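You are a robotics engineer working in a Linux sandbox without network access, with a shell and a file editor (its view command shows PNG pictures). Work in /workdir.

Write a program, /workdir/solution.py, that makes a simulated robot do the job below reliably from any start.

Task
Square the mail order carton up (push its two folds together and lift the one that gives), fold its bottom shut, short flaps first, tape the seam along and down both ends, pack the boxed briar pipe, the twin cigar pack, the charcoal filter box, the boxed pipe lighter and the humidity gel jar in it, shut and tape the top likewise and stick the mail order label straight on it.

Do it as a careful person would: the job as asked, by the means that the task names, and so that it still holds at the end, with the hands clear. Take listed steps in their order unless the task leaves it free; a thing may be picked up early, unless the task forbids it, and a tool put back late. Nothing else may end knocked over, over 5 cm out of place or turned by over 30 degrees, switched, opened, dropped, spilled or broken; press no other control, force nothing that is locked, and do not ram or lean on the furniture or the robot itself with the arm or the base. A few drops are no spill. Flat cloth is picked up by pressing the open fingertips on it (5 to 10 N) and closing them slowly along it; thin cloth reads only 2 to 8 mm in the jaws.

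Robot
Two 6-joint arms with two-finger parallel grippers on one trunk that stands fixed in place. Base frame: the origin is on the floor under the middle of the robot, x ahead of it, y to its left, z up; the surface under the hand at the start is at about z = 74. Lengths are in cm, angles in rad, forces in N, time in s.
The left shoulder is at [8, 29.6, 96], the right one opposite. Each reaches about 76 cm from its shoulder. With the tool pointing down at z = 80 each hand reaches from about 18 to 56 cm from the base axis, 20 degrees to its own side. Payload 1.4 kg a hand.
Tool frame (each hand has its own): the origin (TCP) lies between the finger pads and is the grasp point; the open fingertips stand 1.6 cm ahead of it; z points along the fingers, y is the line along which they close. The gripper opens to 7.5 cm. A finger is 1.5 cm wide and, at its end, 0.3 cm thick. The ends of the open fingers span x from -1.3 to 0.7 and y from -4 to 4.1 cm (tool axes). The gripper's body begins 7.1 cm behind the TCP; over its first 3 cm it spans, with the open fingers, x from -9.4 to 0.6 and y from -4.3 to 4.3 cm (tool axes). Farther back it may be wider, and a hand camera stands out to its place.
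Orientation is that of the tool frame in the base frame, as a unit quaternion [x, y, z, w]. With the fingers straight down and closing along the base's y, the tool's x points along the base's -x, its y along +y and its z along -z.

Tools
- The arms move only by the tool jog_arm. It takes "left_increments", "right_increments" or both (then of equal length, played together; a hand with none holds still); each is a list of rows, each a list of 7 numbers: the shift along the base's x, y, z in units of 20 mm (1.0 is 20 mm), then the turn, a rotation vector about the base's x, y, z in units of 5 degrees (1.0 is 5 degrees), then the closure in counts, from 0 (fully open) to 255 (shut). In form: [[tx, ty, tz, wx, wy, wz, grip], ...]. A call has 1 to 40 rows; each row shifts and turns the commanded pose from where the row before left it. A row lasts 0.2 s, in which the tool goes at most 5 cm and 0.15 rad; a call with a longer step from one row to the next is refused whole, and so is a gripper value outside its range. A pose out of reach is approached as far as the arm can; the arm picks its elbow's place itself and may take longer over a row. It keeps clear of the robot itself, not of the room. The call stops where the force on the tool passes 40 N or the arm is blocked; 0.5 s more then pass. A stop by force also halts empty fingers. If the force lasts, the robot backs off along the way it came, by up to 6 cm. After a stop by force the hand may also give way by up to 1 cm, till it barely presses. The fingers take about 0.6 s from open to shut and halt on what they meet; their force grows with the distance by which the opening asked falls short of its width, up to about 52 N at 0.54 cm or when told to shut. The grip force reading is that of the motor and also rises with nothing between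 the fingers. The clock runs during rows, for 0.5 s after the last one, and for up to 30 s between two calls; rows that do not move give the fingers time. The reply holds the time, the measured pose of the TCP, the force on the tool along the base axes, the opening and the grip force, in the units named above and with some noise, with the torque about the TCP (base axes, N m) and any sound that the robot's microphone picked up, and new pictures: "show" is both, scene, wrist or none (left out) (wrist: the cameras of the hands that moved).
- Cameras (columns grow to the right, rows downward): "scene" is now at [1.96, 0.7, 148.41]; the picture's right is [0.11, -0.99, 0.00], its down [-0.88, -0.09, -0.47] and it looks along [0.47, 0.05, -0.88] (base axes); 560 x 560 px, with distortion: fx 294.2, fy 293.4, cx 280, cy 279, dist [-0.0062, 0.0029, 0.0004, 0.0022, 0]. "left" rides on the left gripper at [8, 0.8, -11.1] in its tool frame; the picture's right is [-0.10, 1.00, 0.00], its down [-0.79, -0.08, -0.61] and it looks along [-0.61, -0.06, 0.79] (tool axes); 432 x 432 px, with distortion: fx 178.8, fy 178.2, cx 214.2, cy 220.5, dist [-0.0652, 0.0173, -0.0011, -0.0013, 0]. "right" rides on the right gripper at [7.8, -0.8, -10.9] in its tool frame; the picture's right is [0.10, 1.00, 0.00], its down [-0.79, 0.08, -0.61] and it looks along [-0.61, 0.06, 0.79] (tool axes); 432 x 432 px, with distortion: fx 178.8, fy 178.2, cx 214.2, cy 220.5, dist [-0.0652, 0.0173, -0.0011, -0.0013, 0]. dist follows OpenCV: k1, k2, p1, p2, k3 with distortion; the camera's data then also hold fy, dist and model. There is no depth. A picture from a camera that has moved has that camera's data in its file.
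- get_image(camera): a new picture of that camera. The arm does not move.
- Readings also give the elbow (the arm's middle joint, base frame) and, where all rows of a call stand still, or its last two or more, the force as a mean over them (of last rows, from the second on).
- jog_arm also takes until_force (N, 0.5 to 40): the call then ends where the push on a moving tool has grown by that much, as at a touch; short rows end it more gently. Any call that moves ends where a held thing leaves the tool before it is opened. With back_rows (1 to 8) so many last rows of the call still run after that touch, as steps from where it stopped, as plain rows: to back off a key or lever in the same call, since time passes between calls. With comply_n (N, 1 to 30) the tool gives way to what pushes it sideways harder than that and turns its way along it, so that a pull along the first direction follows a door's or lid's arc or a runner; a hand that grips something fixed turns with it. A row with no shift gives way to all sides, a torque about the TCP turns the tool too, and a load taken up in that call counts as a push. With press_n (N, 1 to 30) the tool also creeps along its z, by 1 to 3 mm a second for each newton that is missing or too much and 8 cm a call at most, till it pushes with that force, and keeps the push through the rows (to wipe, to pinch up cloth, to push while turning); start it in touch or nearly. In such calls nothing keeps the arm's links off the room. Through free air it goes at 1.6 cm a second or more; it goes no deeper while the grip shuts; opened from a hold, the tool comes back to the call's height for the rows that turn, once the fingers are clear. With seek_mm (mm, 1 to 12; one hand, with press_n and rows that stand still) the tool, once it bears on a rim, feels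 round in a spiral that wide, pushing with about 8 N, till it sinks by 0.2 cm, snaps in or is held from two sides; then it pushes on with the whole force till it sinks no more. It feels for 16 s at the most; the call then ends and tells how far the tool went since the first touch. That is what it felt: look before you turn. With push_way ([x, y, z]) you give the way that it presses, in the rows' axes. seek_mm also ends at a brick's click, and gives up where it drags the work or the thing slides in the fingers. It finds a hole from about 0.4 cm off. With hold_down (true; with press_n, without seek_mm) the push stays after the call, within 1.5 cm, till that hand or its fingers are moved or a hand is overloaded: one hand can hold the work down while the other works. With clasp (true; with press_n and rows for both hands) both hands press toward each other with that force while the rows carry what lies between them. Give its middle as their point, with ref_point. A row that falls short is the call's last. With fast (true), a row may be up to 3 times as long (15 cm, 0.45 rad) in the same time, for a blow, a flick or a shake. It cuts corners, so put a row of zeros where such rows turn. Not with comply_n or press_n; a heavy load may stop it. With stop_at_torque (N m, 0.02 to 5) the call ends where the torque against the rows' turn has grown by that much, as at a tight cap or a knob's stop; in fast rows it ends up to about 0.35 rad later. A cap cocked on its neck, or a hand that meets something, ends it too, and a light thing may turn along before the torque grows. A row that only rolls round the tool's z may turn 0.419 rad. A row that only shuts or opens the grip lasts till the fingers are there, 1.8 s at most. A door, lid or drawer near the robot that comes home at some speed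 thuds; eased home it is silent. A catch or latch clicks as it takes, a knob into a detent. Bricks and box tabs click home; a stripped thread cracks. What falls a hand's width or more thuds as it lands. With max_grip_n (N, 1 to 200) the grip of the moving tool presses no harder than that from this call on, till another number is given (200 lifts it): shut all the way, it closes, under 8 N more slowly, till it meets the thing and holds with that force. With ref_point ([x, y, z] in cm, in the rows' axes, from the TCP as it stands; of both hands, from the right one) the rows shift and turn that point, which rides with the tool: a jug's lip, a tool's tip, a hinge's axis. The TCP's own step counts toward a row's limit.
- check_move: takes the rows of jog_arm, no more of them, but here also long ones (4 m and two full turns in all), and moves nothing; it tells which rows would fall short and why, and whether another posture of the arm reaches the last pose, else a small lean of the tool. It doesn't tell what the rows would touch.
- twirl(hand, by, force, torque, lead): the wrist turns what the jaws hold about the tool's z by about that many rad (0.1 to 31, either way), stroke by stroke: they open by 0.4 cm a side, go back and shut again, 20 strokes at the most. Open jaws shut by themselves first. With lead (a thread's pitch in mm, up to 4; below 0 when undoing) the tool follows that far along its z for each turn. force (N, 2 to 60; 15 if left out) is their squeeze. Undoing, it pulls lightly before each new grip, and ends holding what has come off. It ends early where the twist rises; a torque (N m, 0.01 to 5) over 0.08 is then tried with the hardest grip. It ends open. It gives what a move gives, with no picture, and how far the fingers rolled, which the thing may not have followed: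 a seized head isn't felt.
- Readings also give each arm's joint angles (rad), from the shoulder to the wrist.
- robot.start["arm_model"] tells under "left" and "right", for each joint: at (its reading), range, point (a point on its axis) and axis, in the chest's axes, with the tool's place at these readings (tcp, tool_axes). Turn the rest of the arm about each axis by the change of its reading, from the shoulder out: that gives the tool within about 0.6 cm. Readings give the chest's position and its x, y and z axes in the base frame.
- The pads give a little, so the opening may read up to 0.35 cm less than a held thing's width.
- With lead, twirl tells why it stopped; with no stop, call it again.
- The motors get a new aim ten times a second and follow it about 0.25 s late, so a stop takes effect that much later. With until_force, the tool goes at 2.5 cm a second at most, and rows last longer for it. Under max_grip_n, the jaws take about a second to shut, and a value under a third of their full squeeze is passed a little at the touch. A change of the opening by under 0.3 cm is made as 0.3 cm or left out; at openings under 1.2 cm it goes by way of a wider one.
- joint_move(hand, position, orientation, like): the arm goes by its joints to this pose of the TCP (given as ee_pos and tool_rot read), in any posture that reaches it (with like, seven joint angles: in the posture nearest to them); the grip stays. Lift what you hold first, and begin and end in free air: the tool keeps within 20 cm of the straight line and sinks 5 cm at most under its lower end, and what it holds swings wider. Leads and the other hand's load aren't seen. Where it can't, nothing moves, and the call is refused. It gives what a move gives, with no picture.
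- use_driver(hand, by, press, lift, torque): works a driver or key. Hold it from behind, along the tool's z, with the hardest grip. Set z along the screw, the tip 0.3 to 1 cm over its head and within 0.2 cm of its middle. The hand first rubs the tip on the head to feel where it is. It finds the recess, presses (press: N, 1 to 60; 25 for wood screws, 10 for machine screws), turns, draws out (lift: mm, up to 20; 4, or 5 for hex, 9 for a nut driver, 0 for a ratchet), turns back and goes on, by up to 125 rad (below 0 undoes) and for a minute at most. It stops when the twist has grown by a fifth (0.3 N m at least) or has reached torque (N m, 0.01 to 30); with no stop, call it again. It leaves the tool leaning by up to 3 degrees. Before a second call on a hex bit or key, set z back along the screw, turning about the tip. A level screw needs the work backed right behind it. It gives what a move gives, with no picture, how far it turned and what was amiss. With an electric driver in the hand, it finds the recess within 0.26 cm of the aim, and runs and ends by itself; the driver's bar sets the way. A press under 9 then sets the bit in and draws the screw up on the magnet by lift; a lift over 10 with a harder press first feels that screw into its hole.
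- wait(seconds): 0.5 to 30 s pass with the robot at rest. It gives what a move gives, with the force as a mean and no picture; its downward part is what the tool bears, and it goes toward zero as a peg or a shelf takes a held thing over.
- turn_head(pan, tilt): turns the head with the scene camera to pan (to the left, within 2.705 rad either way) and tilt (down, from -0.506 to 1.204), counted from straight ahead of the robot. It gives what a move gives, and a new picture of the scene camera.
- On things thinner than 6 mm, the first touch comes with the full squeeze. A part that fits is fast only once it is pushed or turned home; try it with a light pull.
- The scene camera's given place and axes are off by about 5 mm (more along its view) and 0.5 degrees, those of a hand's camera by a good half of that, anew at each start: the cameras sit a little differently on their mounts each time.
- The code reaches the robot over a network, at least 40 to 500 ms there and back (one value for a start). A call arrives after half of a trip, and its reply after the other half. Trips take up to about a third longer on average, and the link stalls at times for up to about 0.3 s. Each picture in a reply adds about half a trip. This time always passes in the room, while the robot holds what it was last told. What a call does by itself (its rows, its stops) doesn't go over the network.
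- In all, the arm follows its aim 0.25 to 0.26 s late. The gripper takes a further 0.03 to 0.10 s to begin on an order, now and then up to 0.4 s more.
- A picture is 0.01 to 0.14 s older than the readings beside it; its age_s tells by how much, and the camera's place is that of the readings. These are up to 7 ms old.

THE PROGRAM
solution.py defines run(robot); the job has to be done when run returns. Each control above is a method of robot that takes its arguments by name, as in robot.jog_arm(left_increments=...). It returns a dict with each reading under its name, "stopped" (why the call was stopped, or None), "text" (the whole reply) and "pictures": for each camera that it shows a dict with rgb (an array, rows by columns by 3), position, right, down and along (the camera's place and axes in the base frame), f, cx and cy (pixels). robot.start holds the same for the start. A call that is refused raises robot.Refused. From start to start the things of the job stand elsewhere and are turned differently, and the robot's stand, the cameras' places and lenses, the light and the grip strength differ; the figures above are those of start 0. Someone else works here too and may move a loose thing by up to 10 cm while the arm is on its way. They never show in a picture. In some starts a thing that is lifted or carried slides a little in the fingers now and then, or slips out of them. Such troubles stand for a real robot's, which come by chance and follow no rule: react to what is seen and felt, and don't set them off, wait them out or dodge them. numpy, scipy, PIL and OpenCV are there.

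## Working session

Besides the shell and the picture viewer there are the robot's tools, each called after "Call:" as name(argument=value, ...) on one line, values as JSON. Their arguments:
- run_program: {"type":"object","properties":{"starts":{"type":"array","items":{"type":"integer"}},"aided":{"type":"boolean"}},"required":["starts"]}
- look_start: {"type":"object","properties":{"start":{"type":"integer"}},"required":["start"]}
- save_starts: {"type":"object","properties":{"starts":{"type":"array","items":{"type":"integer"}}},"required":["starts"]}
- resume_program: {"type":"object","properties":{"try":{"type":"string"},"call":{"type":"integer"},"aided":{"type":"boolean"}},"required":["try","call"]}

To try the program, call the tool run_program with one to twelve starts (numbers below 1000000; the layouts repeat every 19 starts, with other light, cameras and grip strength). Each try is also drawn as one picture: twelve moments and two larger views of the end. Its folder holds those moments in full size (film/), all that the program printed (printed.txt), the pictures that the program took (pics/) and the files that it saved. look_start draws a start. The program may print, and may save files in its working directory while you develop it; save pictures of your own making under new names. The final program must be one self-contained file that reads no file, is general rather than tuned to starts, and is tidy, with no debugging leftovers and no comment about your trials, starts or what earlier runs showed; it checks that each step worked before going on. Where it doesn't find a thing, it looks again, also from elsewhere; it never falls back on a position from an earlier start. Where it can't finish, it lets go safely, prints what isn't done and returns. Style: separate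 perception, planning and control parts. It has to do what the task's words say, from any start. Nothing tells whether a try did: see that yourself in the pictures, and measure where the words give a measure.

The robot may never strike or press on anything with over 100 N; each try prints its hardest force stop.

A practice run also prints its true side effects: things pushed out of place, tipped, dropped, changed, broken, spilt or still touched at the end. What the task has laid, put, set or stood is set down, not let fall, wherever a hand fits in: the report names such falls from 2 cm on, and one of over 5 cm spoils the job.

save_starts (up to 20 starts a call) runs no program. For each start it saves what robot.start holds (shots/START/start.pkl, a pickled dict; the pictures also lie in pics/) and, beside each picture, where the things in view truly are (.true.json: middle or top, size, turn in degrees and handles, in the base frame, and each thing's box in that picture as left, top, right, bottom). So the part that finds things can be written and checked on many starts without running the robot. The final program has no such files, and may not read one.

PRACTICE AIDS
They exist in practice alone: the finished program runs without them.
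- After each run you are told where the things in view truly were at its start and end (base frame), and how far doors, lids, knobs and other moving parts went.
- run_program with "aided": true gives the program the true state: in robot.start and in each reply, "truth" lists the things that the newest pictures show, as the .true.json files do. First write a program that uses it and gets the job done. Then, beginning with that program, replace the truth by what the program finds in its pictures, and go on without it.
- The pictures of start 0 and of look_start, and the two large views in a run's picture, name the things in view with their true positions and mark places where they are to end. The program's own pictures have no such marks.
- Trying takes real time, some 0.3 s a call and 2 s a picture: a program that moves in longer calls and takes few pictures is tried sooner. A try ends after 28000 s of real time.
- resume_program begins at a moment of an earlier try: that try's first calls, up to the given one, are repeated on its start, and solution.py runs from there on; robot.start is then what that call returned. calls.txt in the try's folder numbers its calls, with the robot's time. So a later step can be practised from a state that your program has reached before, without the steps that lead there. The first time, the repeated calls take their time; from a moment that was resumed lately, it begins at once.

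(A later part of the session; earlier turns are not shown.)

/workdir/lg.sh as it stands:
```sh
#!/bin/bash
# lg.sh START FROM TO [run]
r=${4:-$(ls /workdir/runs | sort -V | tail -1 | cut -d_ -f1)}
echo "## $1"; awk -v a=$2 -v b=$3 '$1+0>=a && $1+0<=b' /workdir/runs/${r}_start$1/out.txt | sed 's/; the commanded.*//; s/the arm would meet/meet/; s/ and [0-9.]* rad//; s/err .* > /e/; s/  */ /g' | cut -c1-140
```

```bash
cd /workdir && ./lg.sh 36 240 380 086 | cut -c1-150; grep -n "def run_tape" -B22 -A40 src/45_gestures.py
```

```text
## 36
241 CONFIRM tape gun 1 (-0.5,-63.4,-22.9) tap(-0.6,-0.4,-0.9)
242 fetch_gun274/pick155 R(-0.0,0.3,0.1) 
243 fetch_gun274/pick156 
244 fetch_gun274/pick158 R(0.1,0.2,-0.1)w2.18 
245 fetch_gun274/pick164 R(-0.1,0.1,-0.1) 
245 plan hold_shut282 l 0.0 20 0
247 SEE 1 (44.8,-9.0,62.6) s88 [30 86 42 84] e(-0.1,0.0,0.1)0.2
248 hold_shut283 L(0.1,-0.2,-0.4) 
249 hold_shut285 L(1.5,-0.2,0.7) nb47 fb46 ft4 
250 hold_shut285 L(0.5,0.3,-1.8) nb81 fb78 ft0 
251 hold_shut285 L(0.6,-0.3,-0.8) nb90 fb84 
252 hold_shut285 L(0.5,-0.5,-0.5) 
252 plan tape331 r 0.0 0.2
255 SEE 1 (41.9,-9.8,57.1) s88 [90 90 89 90] e(-0.1,-0.1,0.1)0.3
255 plan tape331 r 0.0 0.2
257 SEE 1 (42.0,-9.8,57.1) s88 [90 90 89 90] e(-0.1,-0.0,0.1)0.2
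258 roll_tape296 R(-0.0,0.1,-0.1) 
259 roll_tape296 L(0.2,-0.3,-0.5) R(-1.0,0.7,-0.2) rip 
260 mount_edge323 R(0.0,0.0,-0.0) fb90 rip 
261 roll_tape296 R(-0.8,0.3,-0.1) rrip 
262 tape336 L(0.1,-0.2,-0.3) 
262 plan tape337 l 0.1 10 0 34 6
263 tape337/go100 L(0.2,-0.1,-0.0) nt4 
264 SEE 1 (41.7,-9.4,58.1) s87 [90 90 89 90] e(-0.0,0.0,0.1)0.1
265 roll_tape296 R(0.0,-0.1,-0.3) rrrip 
266 tape340 L(0.1,-0.1,-0.4) 
267 tape341 R(-0.5,1.2,-0.0) rip 
268 tape343 R(-0.3,0.5,-0.0) 
269 cut_tape305 R(0.5,1.2,1.7) snap 
270 cut_tape308 R(-0.1,-0.0,-0.2) 
271 tape346 L(0.1,-0.4,-0.1) nt2 
276 set_down317/put173 R(-0.1,0.0,0.1) 
277 set_down317/put174 
278 set_down317/put175 R(0.2,-0.2,0.4) 
279 set_down317/put178 R(0.0,-0.3,0.1) 
280 set_down317/put179 R(-0.1,-0.1,-0.0)w6.53 
281 set_down317/put180 R(0.0,0.2,-0.1) 
283 SEE 1 (41.5,-9.8,58.1) s87 [90 90 89 90] e(-0.1,0.1,0.1)0.1
283 PRINT Trouble: the bottom is not taped from end to end.
284 attempt35/let_go232 R(0.1,0.4,-0.1) 
285 SEE 1 (41.5,-9.8,58.1) s87 [90 90 89 90] e(-0.1,0.1,0.1)0.2
286 SURVEY missing ['tape gun'] tap(-0.7,0.2,0.1)
288 fetch_gun269/find54 L(-0.0,-0.0,-0.1) R(0.2,0.3,0.2) 
291 fetch_gun269/find54 L(0.1,-0.3,-0.0) R(0.1,0.1,0.2) 
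293 fetch_gun269/find54 L(0.0,0.1,0.1) 
293 plan fetch_gun274 r 0.0 10
296 CONFIRM tape gun 1 (-0.4,-64.0,-23.9) tap(-0.6,-0.4,-0.9)
297 fetch_gun274/pick155 R(-0.2,0.3,-0.0) 
298 fetch_gun274/pick156 
299 fetch_gun274/pick158 R(-0.1,0.2,-0.1)w2.18 
300 fetch_gun274/pick164 R(-0.2,-0.1,-0.3) 
300 plan hold_shut282 l 0.0 20 0
302 SEE 1 (41.5,-9.8,58.0) s87 [90 90 89 90] e(-0.0,0.0,0.1)0.2
303 hold_shut283 L(-0.1,-0.1,-0.6) 
304 hold_shut285 L(-0.5,1.4,-4.2) 
305 hold_shut285 L(0.7,0.9,-2.6) 
306 hold_shut285 L(0.9,0.2,-0.7) 
307 hold_shut285 L(0.6,-0.2,-0.5) 
307 plan tape331 r 0.0 0.2
310 SEE 1 (41.2,-10.0,58.4) s88 [90 90 90 90] e(-0.2,-0.1,0.1)0.3
311 roll_tape296 R(-0.3,-0.0,-0.6) 
312 roll_tape296 R(-1.0,0.5,0.0) ft3 
312 PRINT Trouble: the tape does not stick.
313 attempt35/let_go232 L(0.3,-0.4,0.8) R(0.5,-0.4,0.2) 
314 attempt35/back_off243 L(0.2,-0.1,-0.5) 
318 set_down317/put173 R(0.3,-0.6,0.8) 
319 set_down317/put174 R(0.4,-0.5,0.4) 
320 set_down317/put175 R(0.7,-0.5,0.4) 
321 set_down317/put178 R(0.5,-0.3,-0.0) 
322 set_down317/put179 R(1.0,1.1,0.1)w6.47 
323 set_down317/put180 R(-0.0,0.3,-0.4) 
325 SEE 1 (41.1,-9.2,59.8) s87 [90 90 89 90] e(-0.1,0.1,0.1)0.1
326 SURVEY missing ['tape gun'] tap(-1.5,0.3,1.1)
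328 fetch_gun269/find54 R(-0.1,0.3,0.0) 
331 fetch_gun269/find54 L(-0.1,-0.1,-0.2) R(-0.1,0.4,0.1) 
333 fetch_gun269/find54 L(-0.0,0.0,-0.4) 
333 plan fetch_gun274 r 0.0 10
336 CONFIRM tape gun 1 (0.5,-64.8,-25.1) tap(-0.6,-0.5,-0.1)
337 fetch_gun274/pick155 R(-0.3,0.2,0.0) 
338 fetch_gun274/pick156 R(-0.2,0.0,-0.0) 
339 fetch_gun274/pick158 R(-0.1,0.1,-0.0)w2.18 
340 fetch_gun274/pick164 R(-0.2,-0.0,-0.2) 
340 plan hold_shut282 l 0.0 20 0
342 SEE 1 (41.1,-9.2,59.8) s87 [90 90 89 90] e(-0.1,-0.0,0.1)0.1
343 hold_shut283 L(0.1,-0.1,0.1) 
344 hold_shut285 L(-0.7,1.4,-4.3) 
345 hold_shut285 L(0.4,1.1,-2.6) 
346 hold_shut285 L(0.6,0.2,-0.8) 
347 hold_shut285 L(0.5,-0.0,-0.5) 
347 plan tape331 r 0.0 0.2
350 SEE 1 (40.9,-9.1,59.9) s88 [90 90 89 90] e(-0.2,-0.1,0.1)0.3
351 roll_tape296 R(-0.1,0.1,-0.1) 
352 roll_tape296 R(-1.0,0.4,0.0) rip 
353 mount_edge323 R(-0.2,0.2,0.1) rip 
354 roll_tape296 R(-0.3,0.5,0.1) rrip 
355 tape336 L(0.2,0.2,-0.6) 
355 plan tape337 l 0.1 10 0 34 6
357 SEE 1 (41.0,-8.9,60.3) s87 [90 90 89 90] e(-0.0,0.0,0.1)0.1
358 roll_tape296 R(-0.3,0.7,-0.2) rrrip 
359 tape340 L(-0.2,0.1,-0.6) 
360 tape341 R(-0.5,1.5,-0.1) rip 
361 tape343 R(-0.3,0.7,0.1) rip 
362 cut_tape305 L(0.2,-0.1,-0.6) R(0.8,1.1,1.6) snap 
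363 cut_tape308 R(-0.1,0.2,-0.2) 
364 tape346 L(-0.2,-0.0,-0.7) 
369 set_down317/put173 R(0.1,0.1,0.1) 
370 set_down317/put174 
371 set_down317/put175 R(0.0,0.0,0.1) 
372 set_down317/put178 
373 set_down317/put179 R(-0.2,0.0,-0.0)w6.53 
374 set_down317/put180 R(-0.0,0.2,-0.2) 
376 SEE 1 (41.1,-9.0,61.5) s88 [90 90 89 90] e(-0.1,0.0,0.1)0.2
377 ===== 5 turn the carton over
377 plan lay_down358 l 0.0 0 0 18 27
378 plan lay_down358 r 0.1 45 0 0 20
380 SEE 1 (41.0,-9.0,61.7) s88 [90 90 89 90] e(-0.2,-0.0,0.1)0.3
200-        aim = Aim(np.array([np.interp(left, (0.5, 4), (3.5, 6.3)), left, 0.6]), pressing_axes(tilt, lean, slew))
201-        aside = aim.but(point=np.array([7, left, 3.6]))
202-        return {"enter": [aside], "press": [aim.moved(1.5 * Z), aim, aim.but(force=-20 * Z)], "leave": [aim, aside]}
203-
204-    return Gesture(LEFT, build, lean=(10, 20, 0, 30), slew=(0, 15, 30), tilt=(34, 25, 42), left=(0.5, -2, 6))
205-
206-
207-def gun_grip(dip=10, flip=180):
208-    """The fingers round the handle of the gun that lies on its side, in the gun's frame."""
209-    return Aim(np.array([-6.0, -1.65, 2.3]), rot_y(-dip) @ DOWN @ rot_z(flip), ref=ZERO)
210-
211-
212-@functools.lru_cache(maxsize=None)
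213-def take_gun(for_taping):
214-    def build(dip):
215-        grip = gun_grip(dip, 180 * for_taping).but(opening=6.5)
216-        return {"enter": [grip.moved(7 * Z), grip]}
217-
218-    return Gesture(RIGHT, build, dip=(10,) if for_taping else (30, 20, 40, 8, -8))
219-
220-
221-@functools.lru_cache(maxsize=None)
222:def run_tape():
223-    """The gun's roller goes up the right wall, along the seam and down the left wall, where a tilt cuts.
224-
225-    On the left wall the push twists the soft wrist, which a slight turn makes up for.
226-    """
227-    grip = gun_grip()
228-
229-    def build(aside):
230-        def aim(left, height, pitch, inward=0.0, down=0.0):
231-            gun = rot_z(np.interp(left, (9, 13), (0, -4))) @ rot_x(pitch) @ np.c_[-Y, Z, -X]
232-            return Aim(np.array([aside, left, height]), gun @ grip.axes, SHUT, inward * Y - down * Z, (ROLLER - grip.tcp) @ grip.axes)
233-
234-        wall, top, low = LENGTH / 2 + BOARD + 1.15, 1.4, -6.3
235-        snug = wall - 0.7
236-        return {"enter": [aim(-wall - 2.5, -1, 90), aim(-wall - 1.8, low, 90)],
237-                "first wall": [aim(-wall, low, 90), aim(-wall, low, 90, 7), aim(-wall, -3, 90, 7, -1), aim(-wall, -1, 90, 6, -1)],
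238-                "first edge": [aim(-wall, -0.6, 90, 1, -1), aim(-wall - 0.2, top + 1.2, 90)],
239-                "landing": [aim(-11.6, top + 1.2, 90), aim(-11.4, top, 90, 0.5, 8)],
240-                "first half": [aim(-3, top, 80, 1, 9)],
241-                "second half": [aim(2, top, 70, 1, 9), aim(9.5, top, 44, 1, 9)],
242-                "second edge": [aim(9.5, top, 44, 1, 9), aim(11.7, top, 40, 0.7, 9), aim(11.9, top, 38, 0, 1),
243-                                aim(wall + 0.8, top, 38), aim(wall + 0.8, -2.2, 38), aim(snug, -2.2, 38)],
244-                "second wall": [aim(snug, -2.2, 38, -6), aim(snug, -3, 38, -7, 1), aim(snug, low, 44, -7, 1)],
245-                "cut": [aim(snug, low, 50, -6), aim(wall, low, 60, -5)],
246-                "leave": [aim(wall, low, 55), aim(wall + 3, low + 2, 52)]}
247-
248-    handle, _, head = SHAPES[GUN].bounds
249-    points = (np.vstack([filled([handle, head], 6.0), cylinder(3.6, 0.9, 5.4, (0, 5.8))[::2]]) - grip.tcp) @ grip.axes
250-    return Gesture(RIGHT, build, np.c_[points, np.zeros(len(points))], aside=(0.2, 1.0, -0.6))
251-
252-
253-@functools.lru_cache(maxsize=None)
254-def tongs(hand):
255-    """A fingertip on each end wall lifts the carton off its middle, so that it swings onto its side."""
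256-    side = SIDE[hand]
257-
258-    def build(lean, flip, twist, tilt):
259-        def aim(ahead, height, push=0.0, gap=0.0):
260-            point = np.array([ahead, side * (LENGTH / 2 + BOARD + 0.25 + gap), height])
261-            axes = rot_x(-side * tilt) @ rot_y(-lean) @ DOWN @ rot_z(flip + twist)
262-            return Aim(point, axes, SHUT, push * (0.06 * Z - side * Y))
```

```bash
cd /workdir && ./lg.sh 23 310 335 086 | cut -c1-170; ./lg.sh 45 300 312 086 | cut -c1-170; ./lg.sh 52 298 310 086 | cut -c1-170; ./lg.sh 25 160 182 086 | cut -c1-150;  ./lg.sh 40 1 20 086 | cut -c1-150; ./lg.sh 36 655 700 086 | cut -c1-150
```

```text
## 23
311 SEE 1 (33.7,-0.7,-0.8) s91 [-4 1 0 0] e(0.1,-0.0,0.0)0.1
311 ===== 9 pack the filter box
311 plan stage79 l 0.6 20 0 -18 180
314 CONFIRM filter box 1 (62.8,7.0,-89.2) fil(-0.6,-0.5,-0.2)
315 stage79/pick155 L(0.1,-0.0,0.3) 
316 stage79/pick156 L(-0.1,0.1,-0.2) 
317 stage79/pick158 L(0.0,-0.0,-0.2)w4.77 
318 stage79/pick164 L(0.1,-0.1,-0.2)w3.00 stopped in row 4 (left hand): the held thing left the tool
318 PRINT Trouble: stopped in row 4 (left hand): the held thing left the tool
319 attempt35/let_go232 L(0.1,0.0,0.1)w0.04 
323 attempt35/park112 
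324 attempt35/park112 
325 SEE 1 (33.7,-0.7,-0.8) s91 [-4 1 0 0] e(0.1,0.0,0.0)0.1
325 plan lies_insid53 l 0.1 10 -135
330 plan stage79 l 0.6 20 0 -18 180
333 CONFIRM filter box 1 (63.1,7.0,-88.5) fil(-0.4,-0.4,0.5)
334 stage79/pick155 L(0.2,-0.2,0.7) 
335 stage79/pick156 L(0.0,0.0,-0.0) 
## 45
301 SEE 1 (35.8,5.3,10.2) s91 [-6 1 0 -1] e(0.1,-0.0,0.0)0.1
301 ===== 7 pack the pipe box
301 plan pack377 l 0.1 -20 0 0 0
304 CONFIRM pipe box 1 (32.6,49.0,-30.1) pip(-0.1,0.2,-0.1)
305 pack377/pick155 L(0.0,0.1,-0.2) 
306 pack377/pick156 L(-0.3,-0.0,-0.4) 
307 pack377/pick158 L(-0.2,-0.1,-0.4)w4.78 
308 pack377/pick164 L(0.0,0.0,-0.0)w2.82 stopped in row 4 (left hand): the held thing left the tool
308 PRINT Trouble: stopped in row 4 (left hand): the held thing left the tool
309 attempt35/let_go232 L(0.0,0.0,0.1)w0.00 
310 attempt35/back_off243 L(0.1,0.1,-0.1) 
312 attempt35/park112 
## 52
299 SEE 1 (38.8,1.2,-4.7) s92 [-5 2 0 -1] e(-0.1,-0.0,0.0)0.2
299 ===== 10 pack the lighter box
299 plan pack377 l 0.1 -10 0 0 0
302 CONFIRM lighter box 1 (40.0,31.5,-0.3) lig(0.0,0.1,0.7)
303 pack377/pick155 L(0.2,0.1,0.1) 
304 pack377/pick156 
305 pack377/pick158 L(-0.3,-0.1,-0.2)w4.18 
306 pack377/pick164 L(0.1,0.0,0.2)w1.51 stopped in row 4 (left hand): the held thing left the tool
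306 PRINT Trouble: stopped in row 4 (left hand): the held thing left the tool
307 attempt35/let_go232 L(-0.0,0.0,0.0)w0.04 
308 attempt35/back_off243 L(-0.2,-0.0,-0.1) 
310 attempt35/park112 
## 25
160 SEE 1 (40.8,-5.3,-1.3) s60 [ 0 0 -1 0] e(0.3,0.2,0.1)0.5
160 plan fold_left_215 r 0.1 20 -55 92
162 SEE 1 (40.8,-5.3,-1.3) s60 [ 0 1 -1 0] e(0.3,0.2,0.1)0.4
163 fold_left_215/pinch208 R(0.0,0.1,-0.3) 
164 fold_left_215/pinch209 R(0.1,0.1,-0.3)w0.27 
164 plan push_flap190 l 0.9 8 0
166 SEE 1 (40.8,-5.3,-1.6) s60 [ 0 -1 0 0] e(0.3,0.1,-0.0)0.5
167 push_flap191 L(0.3,0.0,-0.1) 
168 push_flap194 L(0.5,-0.6,0.4) R(-0.2,0.5,-0.2) W82 lb9 
169 push_flap194 L(0.6,1.3,-0.3) R(-0.1,0.2,-0.2) W86 
170 push_flap194 L(1.1,2.6,0.5) R(0.1,-0.5,-0.3) W89 
171 push_flap194 
172 push_flap194 
173 push_flap194 L(4.9,3.9,2.1)w0.00 R(-0.3,-0.6,-0.3) lb1 nt-4 
174 push_flap194 L(5.0,3.9,2.1) 
175 push_flap194 
176 push_flap200 L(1.1,0.9,-0.8) R(-0.4,0.3,-0.1) W74 
176 PRINT Trouble: a flap did not fold.
177 attempt35/let_go232 L(0.0,-0.0,0.2) 
178 attempt35/back_off243 L(0.0,0.0,-0.4) 
179 attempt35/release216 R(0.2,0.0,-0.1)w3.97 nt-1 
180 attempt35/release217 R(0.2,0.0,-0.4) 
## 40
18 PRINT Trouble: the cameras could not be calibrated.
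19 attempt35/let_go232 
## 36
657 return_gun420/find54 L(-0.0,-0.2,-0.1) R(0.2,0.1,0.1) 
659 return_gun420/find54 L(0.1,-0.3,-0.0) 
659 plan return_gun422 r 0.0 30
662 CONFIRM tape gun 0 (2.0,-65.6,-24.9) tap(0.2,-0.1,0.1)
664 SURVEY missing ['tape gun']
666 return_gun422/find54 R(0.6,0.0,0.4) 
669 return_gun422/find54 L(0.0,-0.2,0.0) R(0.3,0.0,0.1) 
671 return_gun422/find54 L(0.1,-0.2,0.0) 
671 plan return_gun422 r 0.0 30
674 CONFIRM tape gun 0 (2.0,-65.6,-25.0) tap(0.2,-0.1,0.0)
676 SURVEY missing ['tape gun']
678 return_gun422/find54 R(0.5,-0.1,0.1) 
681 return_gun422/find54 L(0.0,-0.2,-0.0) R(0.3,0.2,0.2) 
683 return_gun422/find54 L(0.0,-0.1,-0.1) 
683 plan return_gun422 r 0.0 30
686 CONFIRM tape gun 0 (2.0,-65.6,-25.0) tap(0.2,-0.1,-0.0)
688 SURVEY missing ['tape gun']
690 return_gun422/find54 R(0.4,0.1,0.2) 
693 return_gun422/find54 L(0.1,-0.2,0.1) R(0.2,0.3,0.1) 
695 return_gun422/find54 L(0.0,-0.1,-0.0) 
695 PRINT Trouble: the tape gun is not where it was seen.
696 attempt35/let_go232 L(0.0,-0.2,0.1) R(0.1,0.2,-0.2) 
697 SEE 1 (44.3,-9.4,86.7) s92 [89 90 89 90] e(-0.1,-0.1,0.0)0.1
698 SURVEY missing ['tape gun']
700 return_gun420/find54 L(0.1,-0.0,-0.1) R(0.5,0.2,0.2) 
```

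```bash
cd /workdir && cat src/40_planning.py src/60_control.py
```

```text
# ======================================================================================
# Planning: routes, styles and places
# ======================================================================================

DOABLE, HOPELESS = 2.0, 12.0


def shortfall(value, wanted):
    """0 where there is as much as wanted, 1 where there is none, and growing fast below that."""
    return np.maximum(1 - value / wanted, 0) ** 2


def ball_gaps(centres, other):
    """Distance of points from the nearest of the balls, which are given as centres and radii."""
    sizes = np.ceil(2 * other[1]) / 2
    return np.min([cKDTree(other[0][sizes == size]).query(centres, distance_upper_bound=size + 12)[0] - size
                   for size in np.unique(sizes)], 0).clip(max=12)


def plan_route(arm, start, goal, opening, cargo, obstacles, other):
    """Postures that lead from start to goal clear of everything, or None."""
    def room(joints):
        centres, radii = arm.balls(joints, opening, cargo)
        return (np.min([gaps(centres, obstacles), centres[..., 2] - TABLE_Z, ball_gaps(centres, other) - 2], 0) - radii).min(-1)

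    ends = np.array([start, goal])
    end_room = room(ends)

    def free(joints):
        away = np.abs(joints[:, None] - ends).max(-1)
        return room(joints) > np.minimum((end_room + 3 * away).min(-1) - 0.4, 1.8)

    def passable(first, second):
        return free(np.linspace(first, second, int(np.abs(second - first).max() / 0.04) + 2)).all()

    if passable(start, goal):
        return [goal]
    chance = np.random.default_rng(0)
    seeds = start + np.clip(chance.uniform(-0.4, 1.4, (260, 1)), 0, 1) * (goal - start)
    seeds += chance.normal(0, (0.3, 0.3, 0.3, 0.5, 0.4, 0.5), (260, 6)) * chance.uniform(0.1, 1.3, (260, 1))
    seeds[:, 1] -= chance.uniform(0, 0.4, 260)
    tcps, axes, _, _ = arm.chain(ends)
    escapes = [arm.reach(Aim(tcp + up * Z - back * tool[:, 2], tool, ref=ZERO))
               for tcp, tool in zip(tcps, axes) for up, back in ((4, 0), (9, 0), (0, 5), (6, 6), (14, 4))]
    nodes = np.clip(np.vstack([escapes, seeds]), arm.low + 0.03, arm.high - 0.03)
    nodes = np.vstack([ends, nodes[free(nodes)][:90]])
    lengths = cdist(nodes, nodes, "minkowski", p=2, w=(6, 6, 4, 1, 1, 0.7)) ** 1.15
    for _ in range(300):
        distances, before = dijkstra(lengths, indices=1, return_predecessors=True)
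        if np.isinf(distances[0]):
            break
        path = [0]
        while path[-1] != 1:
            path.append(before[path[-1]])
        blocked = [(i, j) for i, j in zip(path, path[1:]) if not passable(nodes[i], nodes[j])]
        if not blocked:
            return list(nodes[path[1:]])
        for i, j in blocked:
            lengths[i, j] = lengths[j, i] = 0
    return None


class Way(dict):
    """A gesture's aims by part, in one style and at one place."""

    def __init__(self, parts, style, place):
        super().__init__({part: [aim.put(place) for aim in aims] for part, aims in parts.items()})
        self.parts, self.style, self.place = parts, style, place

    def at(self, place):
        return Way(self.parts, self.style, place)

    def gliding(self, part, place):
        """The last aim of a part, as it rides with the thing to another place."""
        return [self.parts[part][-1].put(self.place.toward(place, share)) for share in np.linspace(0, 1, 5)]


class Gesture:
    """What one hand does to a thing, told in the thing's frame, in each of several styles.

    build(**style) gives the gesture's parts as {name: [aims]}. Of the values that a
    choice may take, the earlier ones are preferred.
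    """

    def __init__(self, hand, build, cargo=(), **choices):
        self.hand, self.name, self.cargo = hand, build.__qualname__, cargo
        self.styles = [dict(zip(choices, values)) for values in itertools.product(*choices.values())]
        self.costs = np.array([0.03 * sum(ranks) for ranks in itertools.product(*(range(len(c)) for c in choices.values()))])
        self.ways = [build(**style) for style in self.styles]
        self.rated = list(self.ways[0])

    def only(self, *parts, costs=None):
        """The gesture as rated by some of its parts, or with other costs for its styles."""
        other = copy.copy(self)
        other.rated, other.costs = parts or self.rated, self.costs if costs is None else costs
        return other

    def in_style(self, style):
        return self.only(costs=np.where(np.arange(len(self.ways)) == style, 0, np.inf))

    def table(self, name, styles):
        return np.array([[getattr(aim, name) for part in self.rated for aim in self.ways[k][part]] for k in styles])

    def postures(self, arm, places, styles):
        """Joint angles and the cost of reaching them, by place and style."""
        turns = rot_z(np.array([place.yaw for place in places]))[:, None, None]
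        origins = np.array([(place.x, place.y, place.z) for place in places])[:, None, None]
        tcps = (turns @ self.table("tcp", styles)[..., None])[..., 0] + origins
        joints, margins = arm.posture(tcps, turns @ self.table("axes", styles))
        slack = 0.43 * (joints[..., 2] - 0.24) ** 2
        return joints, shortfall(np.minimum(margins, slack).min(-1) + 0.05, 0.22)

    def rate(self, arm, place, obstacles=(), handled=(), other=None):
        """The cost of each style. The fingers may touch the table and what is handled, which yields once pushed."""
        styles = np.flatnonzero(np.isfinite(self.costs))
        joints, reach = (values[0] for values in self.postures(arm, [place], styles))
        best = np.argsort(reach + self.costs[styles])[:120]
        styles, joints, costs = styles[best], joints[best], np.full(len(self.ways), np.inf)
        opening, forces = self.table("opening", styles[:1]).max(), self.table("force", styles) @ rot_z(place.yaw).T
        centres, radii = arm.balls(joints, opening, self.cargo)
        points, = place.put([self.table("point", styles)])
        near = np.minimum(gaps(centres, handled), centres[..., 2] - TABLE_Z) - radii
        near[norm(centres - points[:, :, None]) < 3.5 + opening / 4] = 9
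        near[np.cumsum(norm(forces), 1) > 0] = 9
        costs[styles] = (self.costs[styles] + reach[best] + shortfall(near.min((1, 2)) + 0.6, 1.6)
                         + shortfall((gaps(centres, obstacles) - radii).min((1, 2)), 2.0))
        told = arm.balls(joints + arm.strain(joints, points, forces), opening, self.cargo)[0] if forces.any() else centres
        costs[styles] += shortfall((gaps(told, TRUNK[:1]) - radii).min((1, 2)) + 0.3, 1.0)
        if other is not None:
            costs[styles] += shortfall((ball_gaps(centres, other) - radii).min((1, 2)) + 0.5, 3.0)
        return costs

    def swept(self, arm, place, style):
        """Centres and radii of the balls of all rated postures."""
        centres, radii = arm.balls(self.postures(arm, [place], [style])[0][0, 0], SHUT, self.cargo)
        return centres.reshape(-1, 3), np.tile(radii, len(centres))

    def way(self, style, place):
        return Way(self.ways[style], style, place)


def side_by_side(left, right, arms, places):
    """A gesture of each hand, at the costs of doing both together at all of the places."""
    def partner(style):
        gesture = right
        for place in places:
            gesture = gesture.only(costs=gesture.rate(arms[RIGHT], place, other=left.swept(arms[LEFT], place, style)))
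        return gesture

    for place in places:
        left = left.only(costs=left.rate(arms[LEFT], place))
    costs = np.full(len(left.costs), np.inf)
    for style in np.argsort(left.costs)[:16]:
        costs[style] = left.costs[style] + partner(style).costs.min()
    return left.only(costs=costs), partner(costs.argmin())


def spots_around(xs, ys, yaws):
    return [Place(*spot) for spot in itertools.product(xs, ys, yaws)]


def choose_place(spots, costs, demands, arms, obstacles, extra=None):
    """The spot, and its cost, at which the demanded gestures are done best.

    Each demand is a gesture and the offset of its frame from the spot; extra(spot) is a further cost.
    """
    likely = np.flatnonzero(costs < costs.min() + 3)
    rough = costs[likely]
    for gesture, offset in demands:
        styles = np.argsort(gesture.costs)[:72]
        reach = gesture.postures(arms[gesture.hand], [spots[k].sub(*offset) for k in likely], styles)[1]
        rough = rough + (reach + gesture.costs[styles]).min(1)
    best = np.inf, likely[0]
    for rank in np.argsort(rough)[:600]:
        k, cost = likely[rank], costs[likely[rank]]
        if rough[rank] > best[0] - 0.03:
            break
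        for gesture, offset in demands:
            if cost < best[0]:
                cost += gesture.rate(arms[gesture.hand], spots[k].sub(*offset), obstacles).min()
        best = min(best, (cost + (extra(spots[k]) if extra and cost < best[0] else 0), k))
    return spots[best[1]], best[0]


def footing(world, spots, boxes, obstacles, room=2.5, support=None):
    """The cost of standing something on each spot: it needs the table under it and room round it."""
    def everywhere(points):
        return points @ rot_z(np.array([spot.yaw for spot in spots])).swapaxes(1, 2) + [[(s.x, s.y, s.z)] for s in spots]

    points = filled(boxes, 4.0)
    feet = np.vstack(boxes) if support is None else support
    return (3 * shortfall(world.room_on_table(everywhere(feet)).min(1) + 1, 3.0)
            + 3 * shortfall(gaps(everywhere(points), obstacles).min(1), room))


# ======================================================================================
# Control
# ======================================================================================

ROW_TIME, ROW_SHIFT, ROW_TURN, ROWS_PER_CALL = 0.2, 4.6, 0.14, 40
FRICTION_LAG = np.radians([0.2, 0.47, 0.36, 0.26, 0.45, 0.3])
SAG = np.radians([0.0, 0.15, -0.24, 0.08, -0.04, 0.09])
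HARDEST_GRIP = 200
SLIPPED = re.compile(r"row (?P<row>\d+) \((?P<hand>left|right) hand\): the held thing left")
FELL_SHORT = re.compile(r"(?P<hand>left|right) hand out of reach.*?row (?P<row>\d+).*?short by (?P<by>[\d.]+) cm")


class Trouble(Exception):
    """A step did not work."""


def expect(condition, trouble):
    if not condition:
        raise Trouble(trouble)


@dataclass
class Cargo:
    """What a hand carries, in tool axes."""
    boxes: list = ()
    weight: float = 0.0
    centre: np.ndarray = field(default_factory=ZERO.copy)

    @classmethod
    def of(cls, boxes, aim, weight, centre):
        return cls([(box - aim.tcp) @ aim.axes for box in boxes], weight, (centre - aim.tcp) @ aim.axes)

    @property
    def balls(self):
        return np.pad(filled(self.boxes, 2.5), ((0, 0), (0, 1))) if self.boxes else ()


class Hand:
    """One soft arm: it pushes by being told to go beyond where it is meant to be."""

    def __init__(self, name, reply):
        self.name, self.arm, self.cargo = name, Arm(name), Cargo()
        self.read(reply)
        self.aim = Aim(ZERO, DOWN, self.width)
        self.give_in()
        self.adrift = False

    def read(self, reply):
        self.readings = np.array(reply[self.name + "_joint angles"], float)[[0, 1, 3, 4, 5, 6]]
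        self.width = reply[self.name + "_grip_width"]
        self.read_pose = (np.array(reply[self.name + "_ee_pos"], float),
                          Rotation.from_quat(reply[self.name + "_tool_rot"]).as_matrix())

    def give_in(self):
        """Takes the measured pose as the aim, as the robot does after a stop."""
        self.aim, self.wanted = self.pose(), self.joints
        self.told, self.told_pose = self.readings, self.read_pose
        self.lag = self.trim = np.zeros(6)
        self.adrift = True

    def recalibrate(self, arm):
        self.wanted = self.wanted + arm.offsets - self.arm.offsets
        self.arm = arm
        self.aim = self.pose(self.wanted)

    @property
    def joints(self):
        return self.readings + self.arm.offsets

    def pose(self, joints=None):
        tcp, axes, _, _ = self.arm.chain(self.joints if joints is None else joints)
        return Aim(tcp + axes @ self.aim.ref, axes, self.aim.opening, ref=self.aim.ref)

    @property
    def miss(self):
        return self.pose().point - self.aim.point

    def balls(self, loaded=True):
        return self.arm.balls(self.joints, self.width, self.cargo.balls if loaded else ())

    def held_boxes(self):
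        pose = self.pose()
        return [pose.tcp + box @ pose.axes.T for box in self.cargo.boxes]

    def order(self, joints, aim):
        """The joint readings to ask for, so that the arm gets to `joints` and pushes as aimed."""
        tcp, axes, _, _ = self.arm.chain(joints)
        strain = self.arm.strain(joints, aim.point, aim.force, aim.moment)
        strain = strain + self.arm.strain(joints, tcp + axes @ self.cargo.centre, self.cargo.weight * Z)
        self.lag = np.clip(self.lag + 2 * (joints - self.wanted), -FRICTION_LAG, FRICTION_LAG)
        self.trim = self.trim * np.exp(-3 * np.abs(joints - self.wanted).max())
        self.wanted, self.aim = joints, aim
        order = joints + strain + self.lag + SAG + self.trim - self.arm.offsets
        return np.clip(order, JOINT_LOW - 0.02, JOINT_HIGH + 0.02)

    def trail(self, order, count):
        return np.linspace(self.told, order, count + 1)

    def rows_needed(self, order):
        tcps, axes, _, _ = Arm(self.name).chain(self.trail(order, 8))
        shifts, turns = norm(np.diff(tcps, axis=0)), norm(to_rotvec(axes[1:] @ axes[:-1].swapaxes(1, 2)))
        return int(8 * max(shifts.max() / ROW_SHIFT, turns.max() / ROW_TURN)) + 1

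    def tell(self, order):
        self.told, self.told_pose = order, Arm(self.name).chain(order)[:2]

    def row(self, order):
        tcp, axes = self.told_pose
        self.tell(order)
        shift, turned = self.told_pose[0] - tcp, np.degrees(to_rotvec(self.told_pose[1] @ axes.T))
        return [*(shift / 2).tolist(), *(turned / 5).tolist(), int(round(255 * (1 - np.clip(self.aim.opening / WIDE, 0, 1))))]

    def halt(self, before, order, short):
        """Notes that the rows have ended `short` cm before an order."""
        length = norm(np.subtract(*Arm(self.name).chain(np.array([before, order]))[0]))
        self.tell(order + (before - order) * min(short / (length + 1e-6), 1))
        self.adrift = True


class Body:
    """Moves the two arms and takes pictures."""

    def __init__(self, robot):
        self.robot = robot
        self.hands = {name: Hand(name, robot.start) for name in SIDE}
        self.left, self.right = self.hands[LEFT], self.hands[RIGHT]
        self.heard = ""

    def play(self, steps, **options):
        """Sends steps, each {hand: (joints, aim)}, as rows.

        It goes on where a mere flap has left the fingers, or where a row has fallen a little short.
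        """
        hands = {name: self.hands[name] for name in steps[0]}
        rows, trails, owners = {name: [] for name in hands}, {name: [hand.told] for name, hand in hands.items()}, [0]
        for k, step in enumerate(steps):
            orders = {name: hand.order(*step[name]) for name, hand in hands.items()}
            count = max(hand.rows_needed(orders[name]) for name, hand in hands.items())
            owners += [k] * count
            for name, hand in hands.items():
                trails[name] += list(hand.trail(orders[name], count)[1:])
                rows[name] += [hand.row(order) for order in trails[name][-count:]]
        still = {name: (hand.wanted, hand.aim) for name, hand in self.hands.items()}
        for first in range(0, len(owners) - 1, ROWS_PER_CALL):
            increments = {name + "_increments": rows[name][first:first + ROWS_PER_CALL] for name in hands}
            try:
                reply = self.take(self.robot.jog_arm(**increments, **options), hands)
            except self.robot.Refused as refusal:
                for name, hand in hands.items():
                    hand.tell(trails[name][first])
                raise Trouble(f"a move was refused: {refusal}") from refusal
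            slip, short = SLIPPED.search(reply["stopped"] or ""), FELL_SHORT.search(reply["text"])
            if slip and not self.hands[slip["hand"]].cargo.weight:
                return self.play([{**still, **step} for step in steps[owners[first + int(slip["row"])]:]], **options)
            expect(not reply["stopped"], reply["stopped"])
            if short:
                row = first + int(short["row"])
                for name, hand in hands.items():
                    hand.halt(*trails[name][row - 1:row + 1], float(short["by"]) * (name == short["hand"]))
                expect(float(short["by"]) < 3, f"the {short['hand']} arm is hemmed in")
                return self.play(steps[owners[row] + 1:], **options) if owners[row] < owners[-1] else None

    def take(self, reply, moving):
        self.heard += reply.get("heard") or ""
        for name, hand in self.hands.items():
            if name in moving:
                hand.read(reply)
            if reply["stopped"]:
                hand.give_in()
            hand.read(reply)
        return reply

    def regain(self, name):
        """A stop leaves the robot's commanded pose uncertain. A move to a given pose, in free air, makes it known again."""
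        hand = self.hands[name]
        if hand.adrift:
            tcp, axes = hand.told_pose
            with contextlib.suppress(self.robot.Refused):
                reply = self.robot.joint_move(hand=name, position=tcp.tolist(), like=np.insert(hand.told, 2, 0).tolist(),
                                              orientation=Rotation.from_matrix(axes).as_quat().tolist())
                hand.adrift = bool(self.take(reply, [name])["stopped"])

    def move(self, left=None, right=None, speed=10.0, hold=0, **options):
        """Takes the hands in step through their aims, on straight lines."""
        ways = {name: way if isinstance(way, list) else [way] for name, way in ((LEFT, left), (RIGHT, right)) if way}
        starts = {name: self.hands[name].aim for name in ways}
        steps = []
        for k in range(max(map(len, ways.values()))):
            ends = {name: way[min(k, len(way) - 1)] for name, way in ways.items()}
            time = max(starts[name].time_to(ends[name], speed) for name in ways)
            for part in np.linspace(0, 1, int(time / ROW_TIME) + 2)[1:]:
                aims = {name: starts[name].toward(ends[name], part) for name in ways}
                steps.append({name: (self.hands[name].arm.reach(aim), aim) for name, aim in aims.items()})
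            starts = ends
        self.play(steps + steps[-1:] * hold, **options)

    def swing(self, routes, opening=None, pace=1.0):
        """Takes hands through postures, {hand: [joints]}, on straight lines of their joints."""
        paths = {name: np.array([self.hands[name].wanted, *route]) for name, route in routes.items()}
        lengths = {name: np.cumsum(np.r_[0, np.abs(np.diff(path, axis=0)).max(1) + 1e-6]) for name, path in paths.items()}
        count = int(max(length[-1] for length in lengths.values()) / (0.09 * pace)) + 1
        steps = []
        for part in np.cumsum(np.r_[0.25, 0.6, np.ones(count), 0.6, 0.25]) / (count + 1.7):
            step = {}
            for name, path in paths.items():
                joints = np.array([np.interp(part * lengths[name][-1], lengths[name], angles) for angles in path.T])
                aim = self.hands[name].pose(joints)
                step[name] = joints, aim if opening is None else aim.but(opening=opening)
            steps.append(step)
        self.play(steps)

    def relax(self):
        """Takes all push off the hands, where they are."""
        for hand in self.hands.values():
            hand.aim, hand.wanted = hand.pose(), hand.joints
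        self.move(self.left.aim, self.right.aim, hold=3)

    def settle(self, *names):
        """Takes out what friction has left between the aims and the measured poses."""
        for name in names:
            hand = self.hands[name]
            hand.trim = hand.trim + np.clip(hand.wanted - hand.joints, -0.015, 0.015)
        self.move(**{name: self.hands[name].aim for name in names})

    def grip(self, name, opening=SHUT, force=HARDEST_GRIP):
        """Shuts or opens the fingers and gives their opening."""
        self.move(**{name: self.hands[name].aim.but(opening=opening)}, hold=4, max_grip_n=force)
        return self.hands[name].width

    def turn_head(self, pan, tilt):
        self.robot.turn_head(pan=pan, tilt=tilt)

    def picture(self, camera):
        """A view in which all that the robot itself covers is marked as hidden."""
        view = View(self.robot.get_image(camera=camera)["pictures"][camera])
        for hand in self.hands.values():
            centres, radii = hand.balls(loaded=False)
            view = view.without_balls(centres, 1.15 * radii + 0.7)
        return view.without([PLATE], 3) if camera == "scene" else view
```

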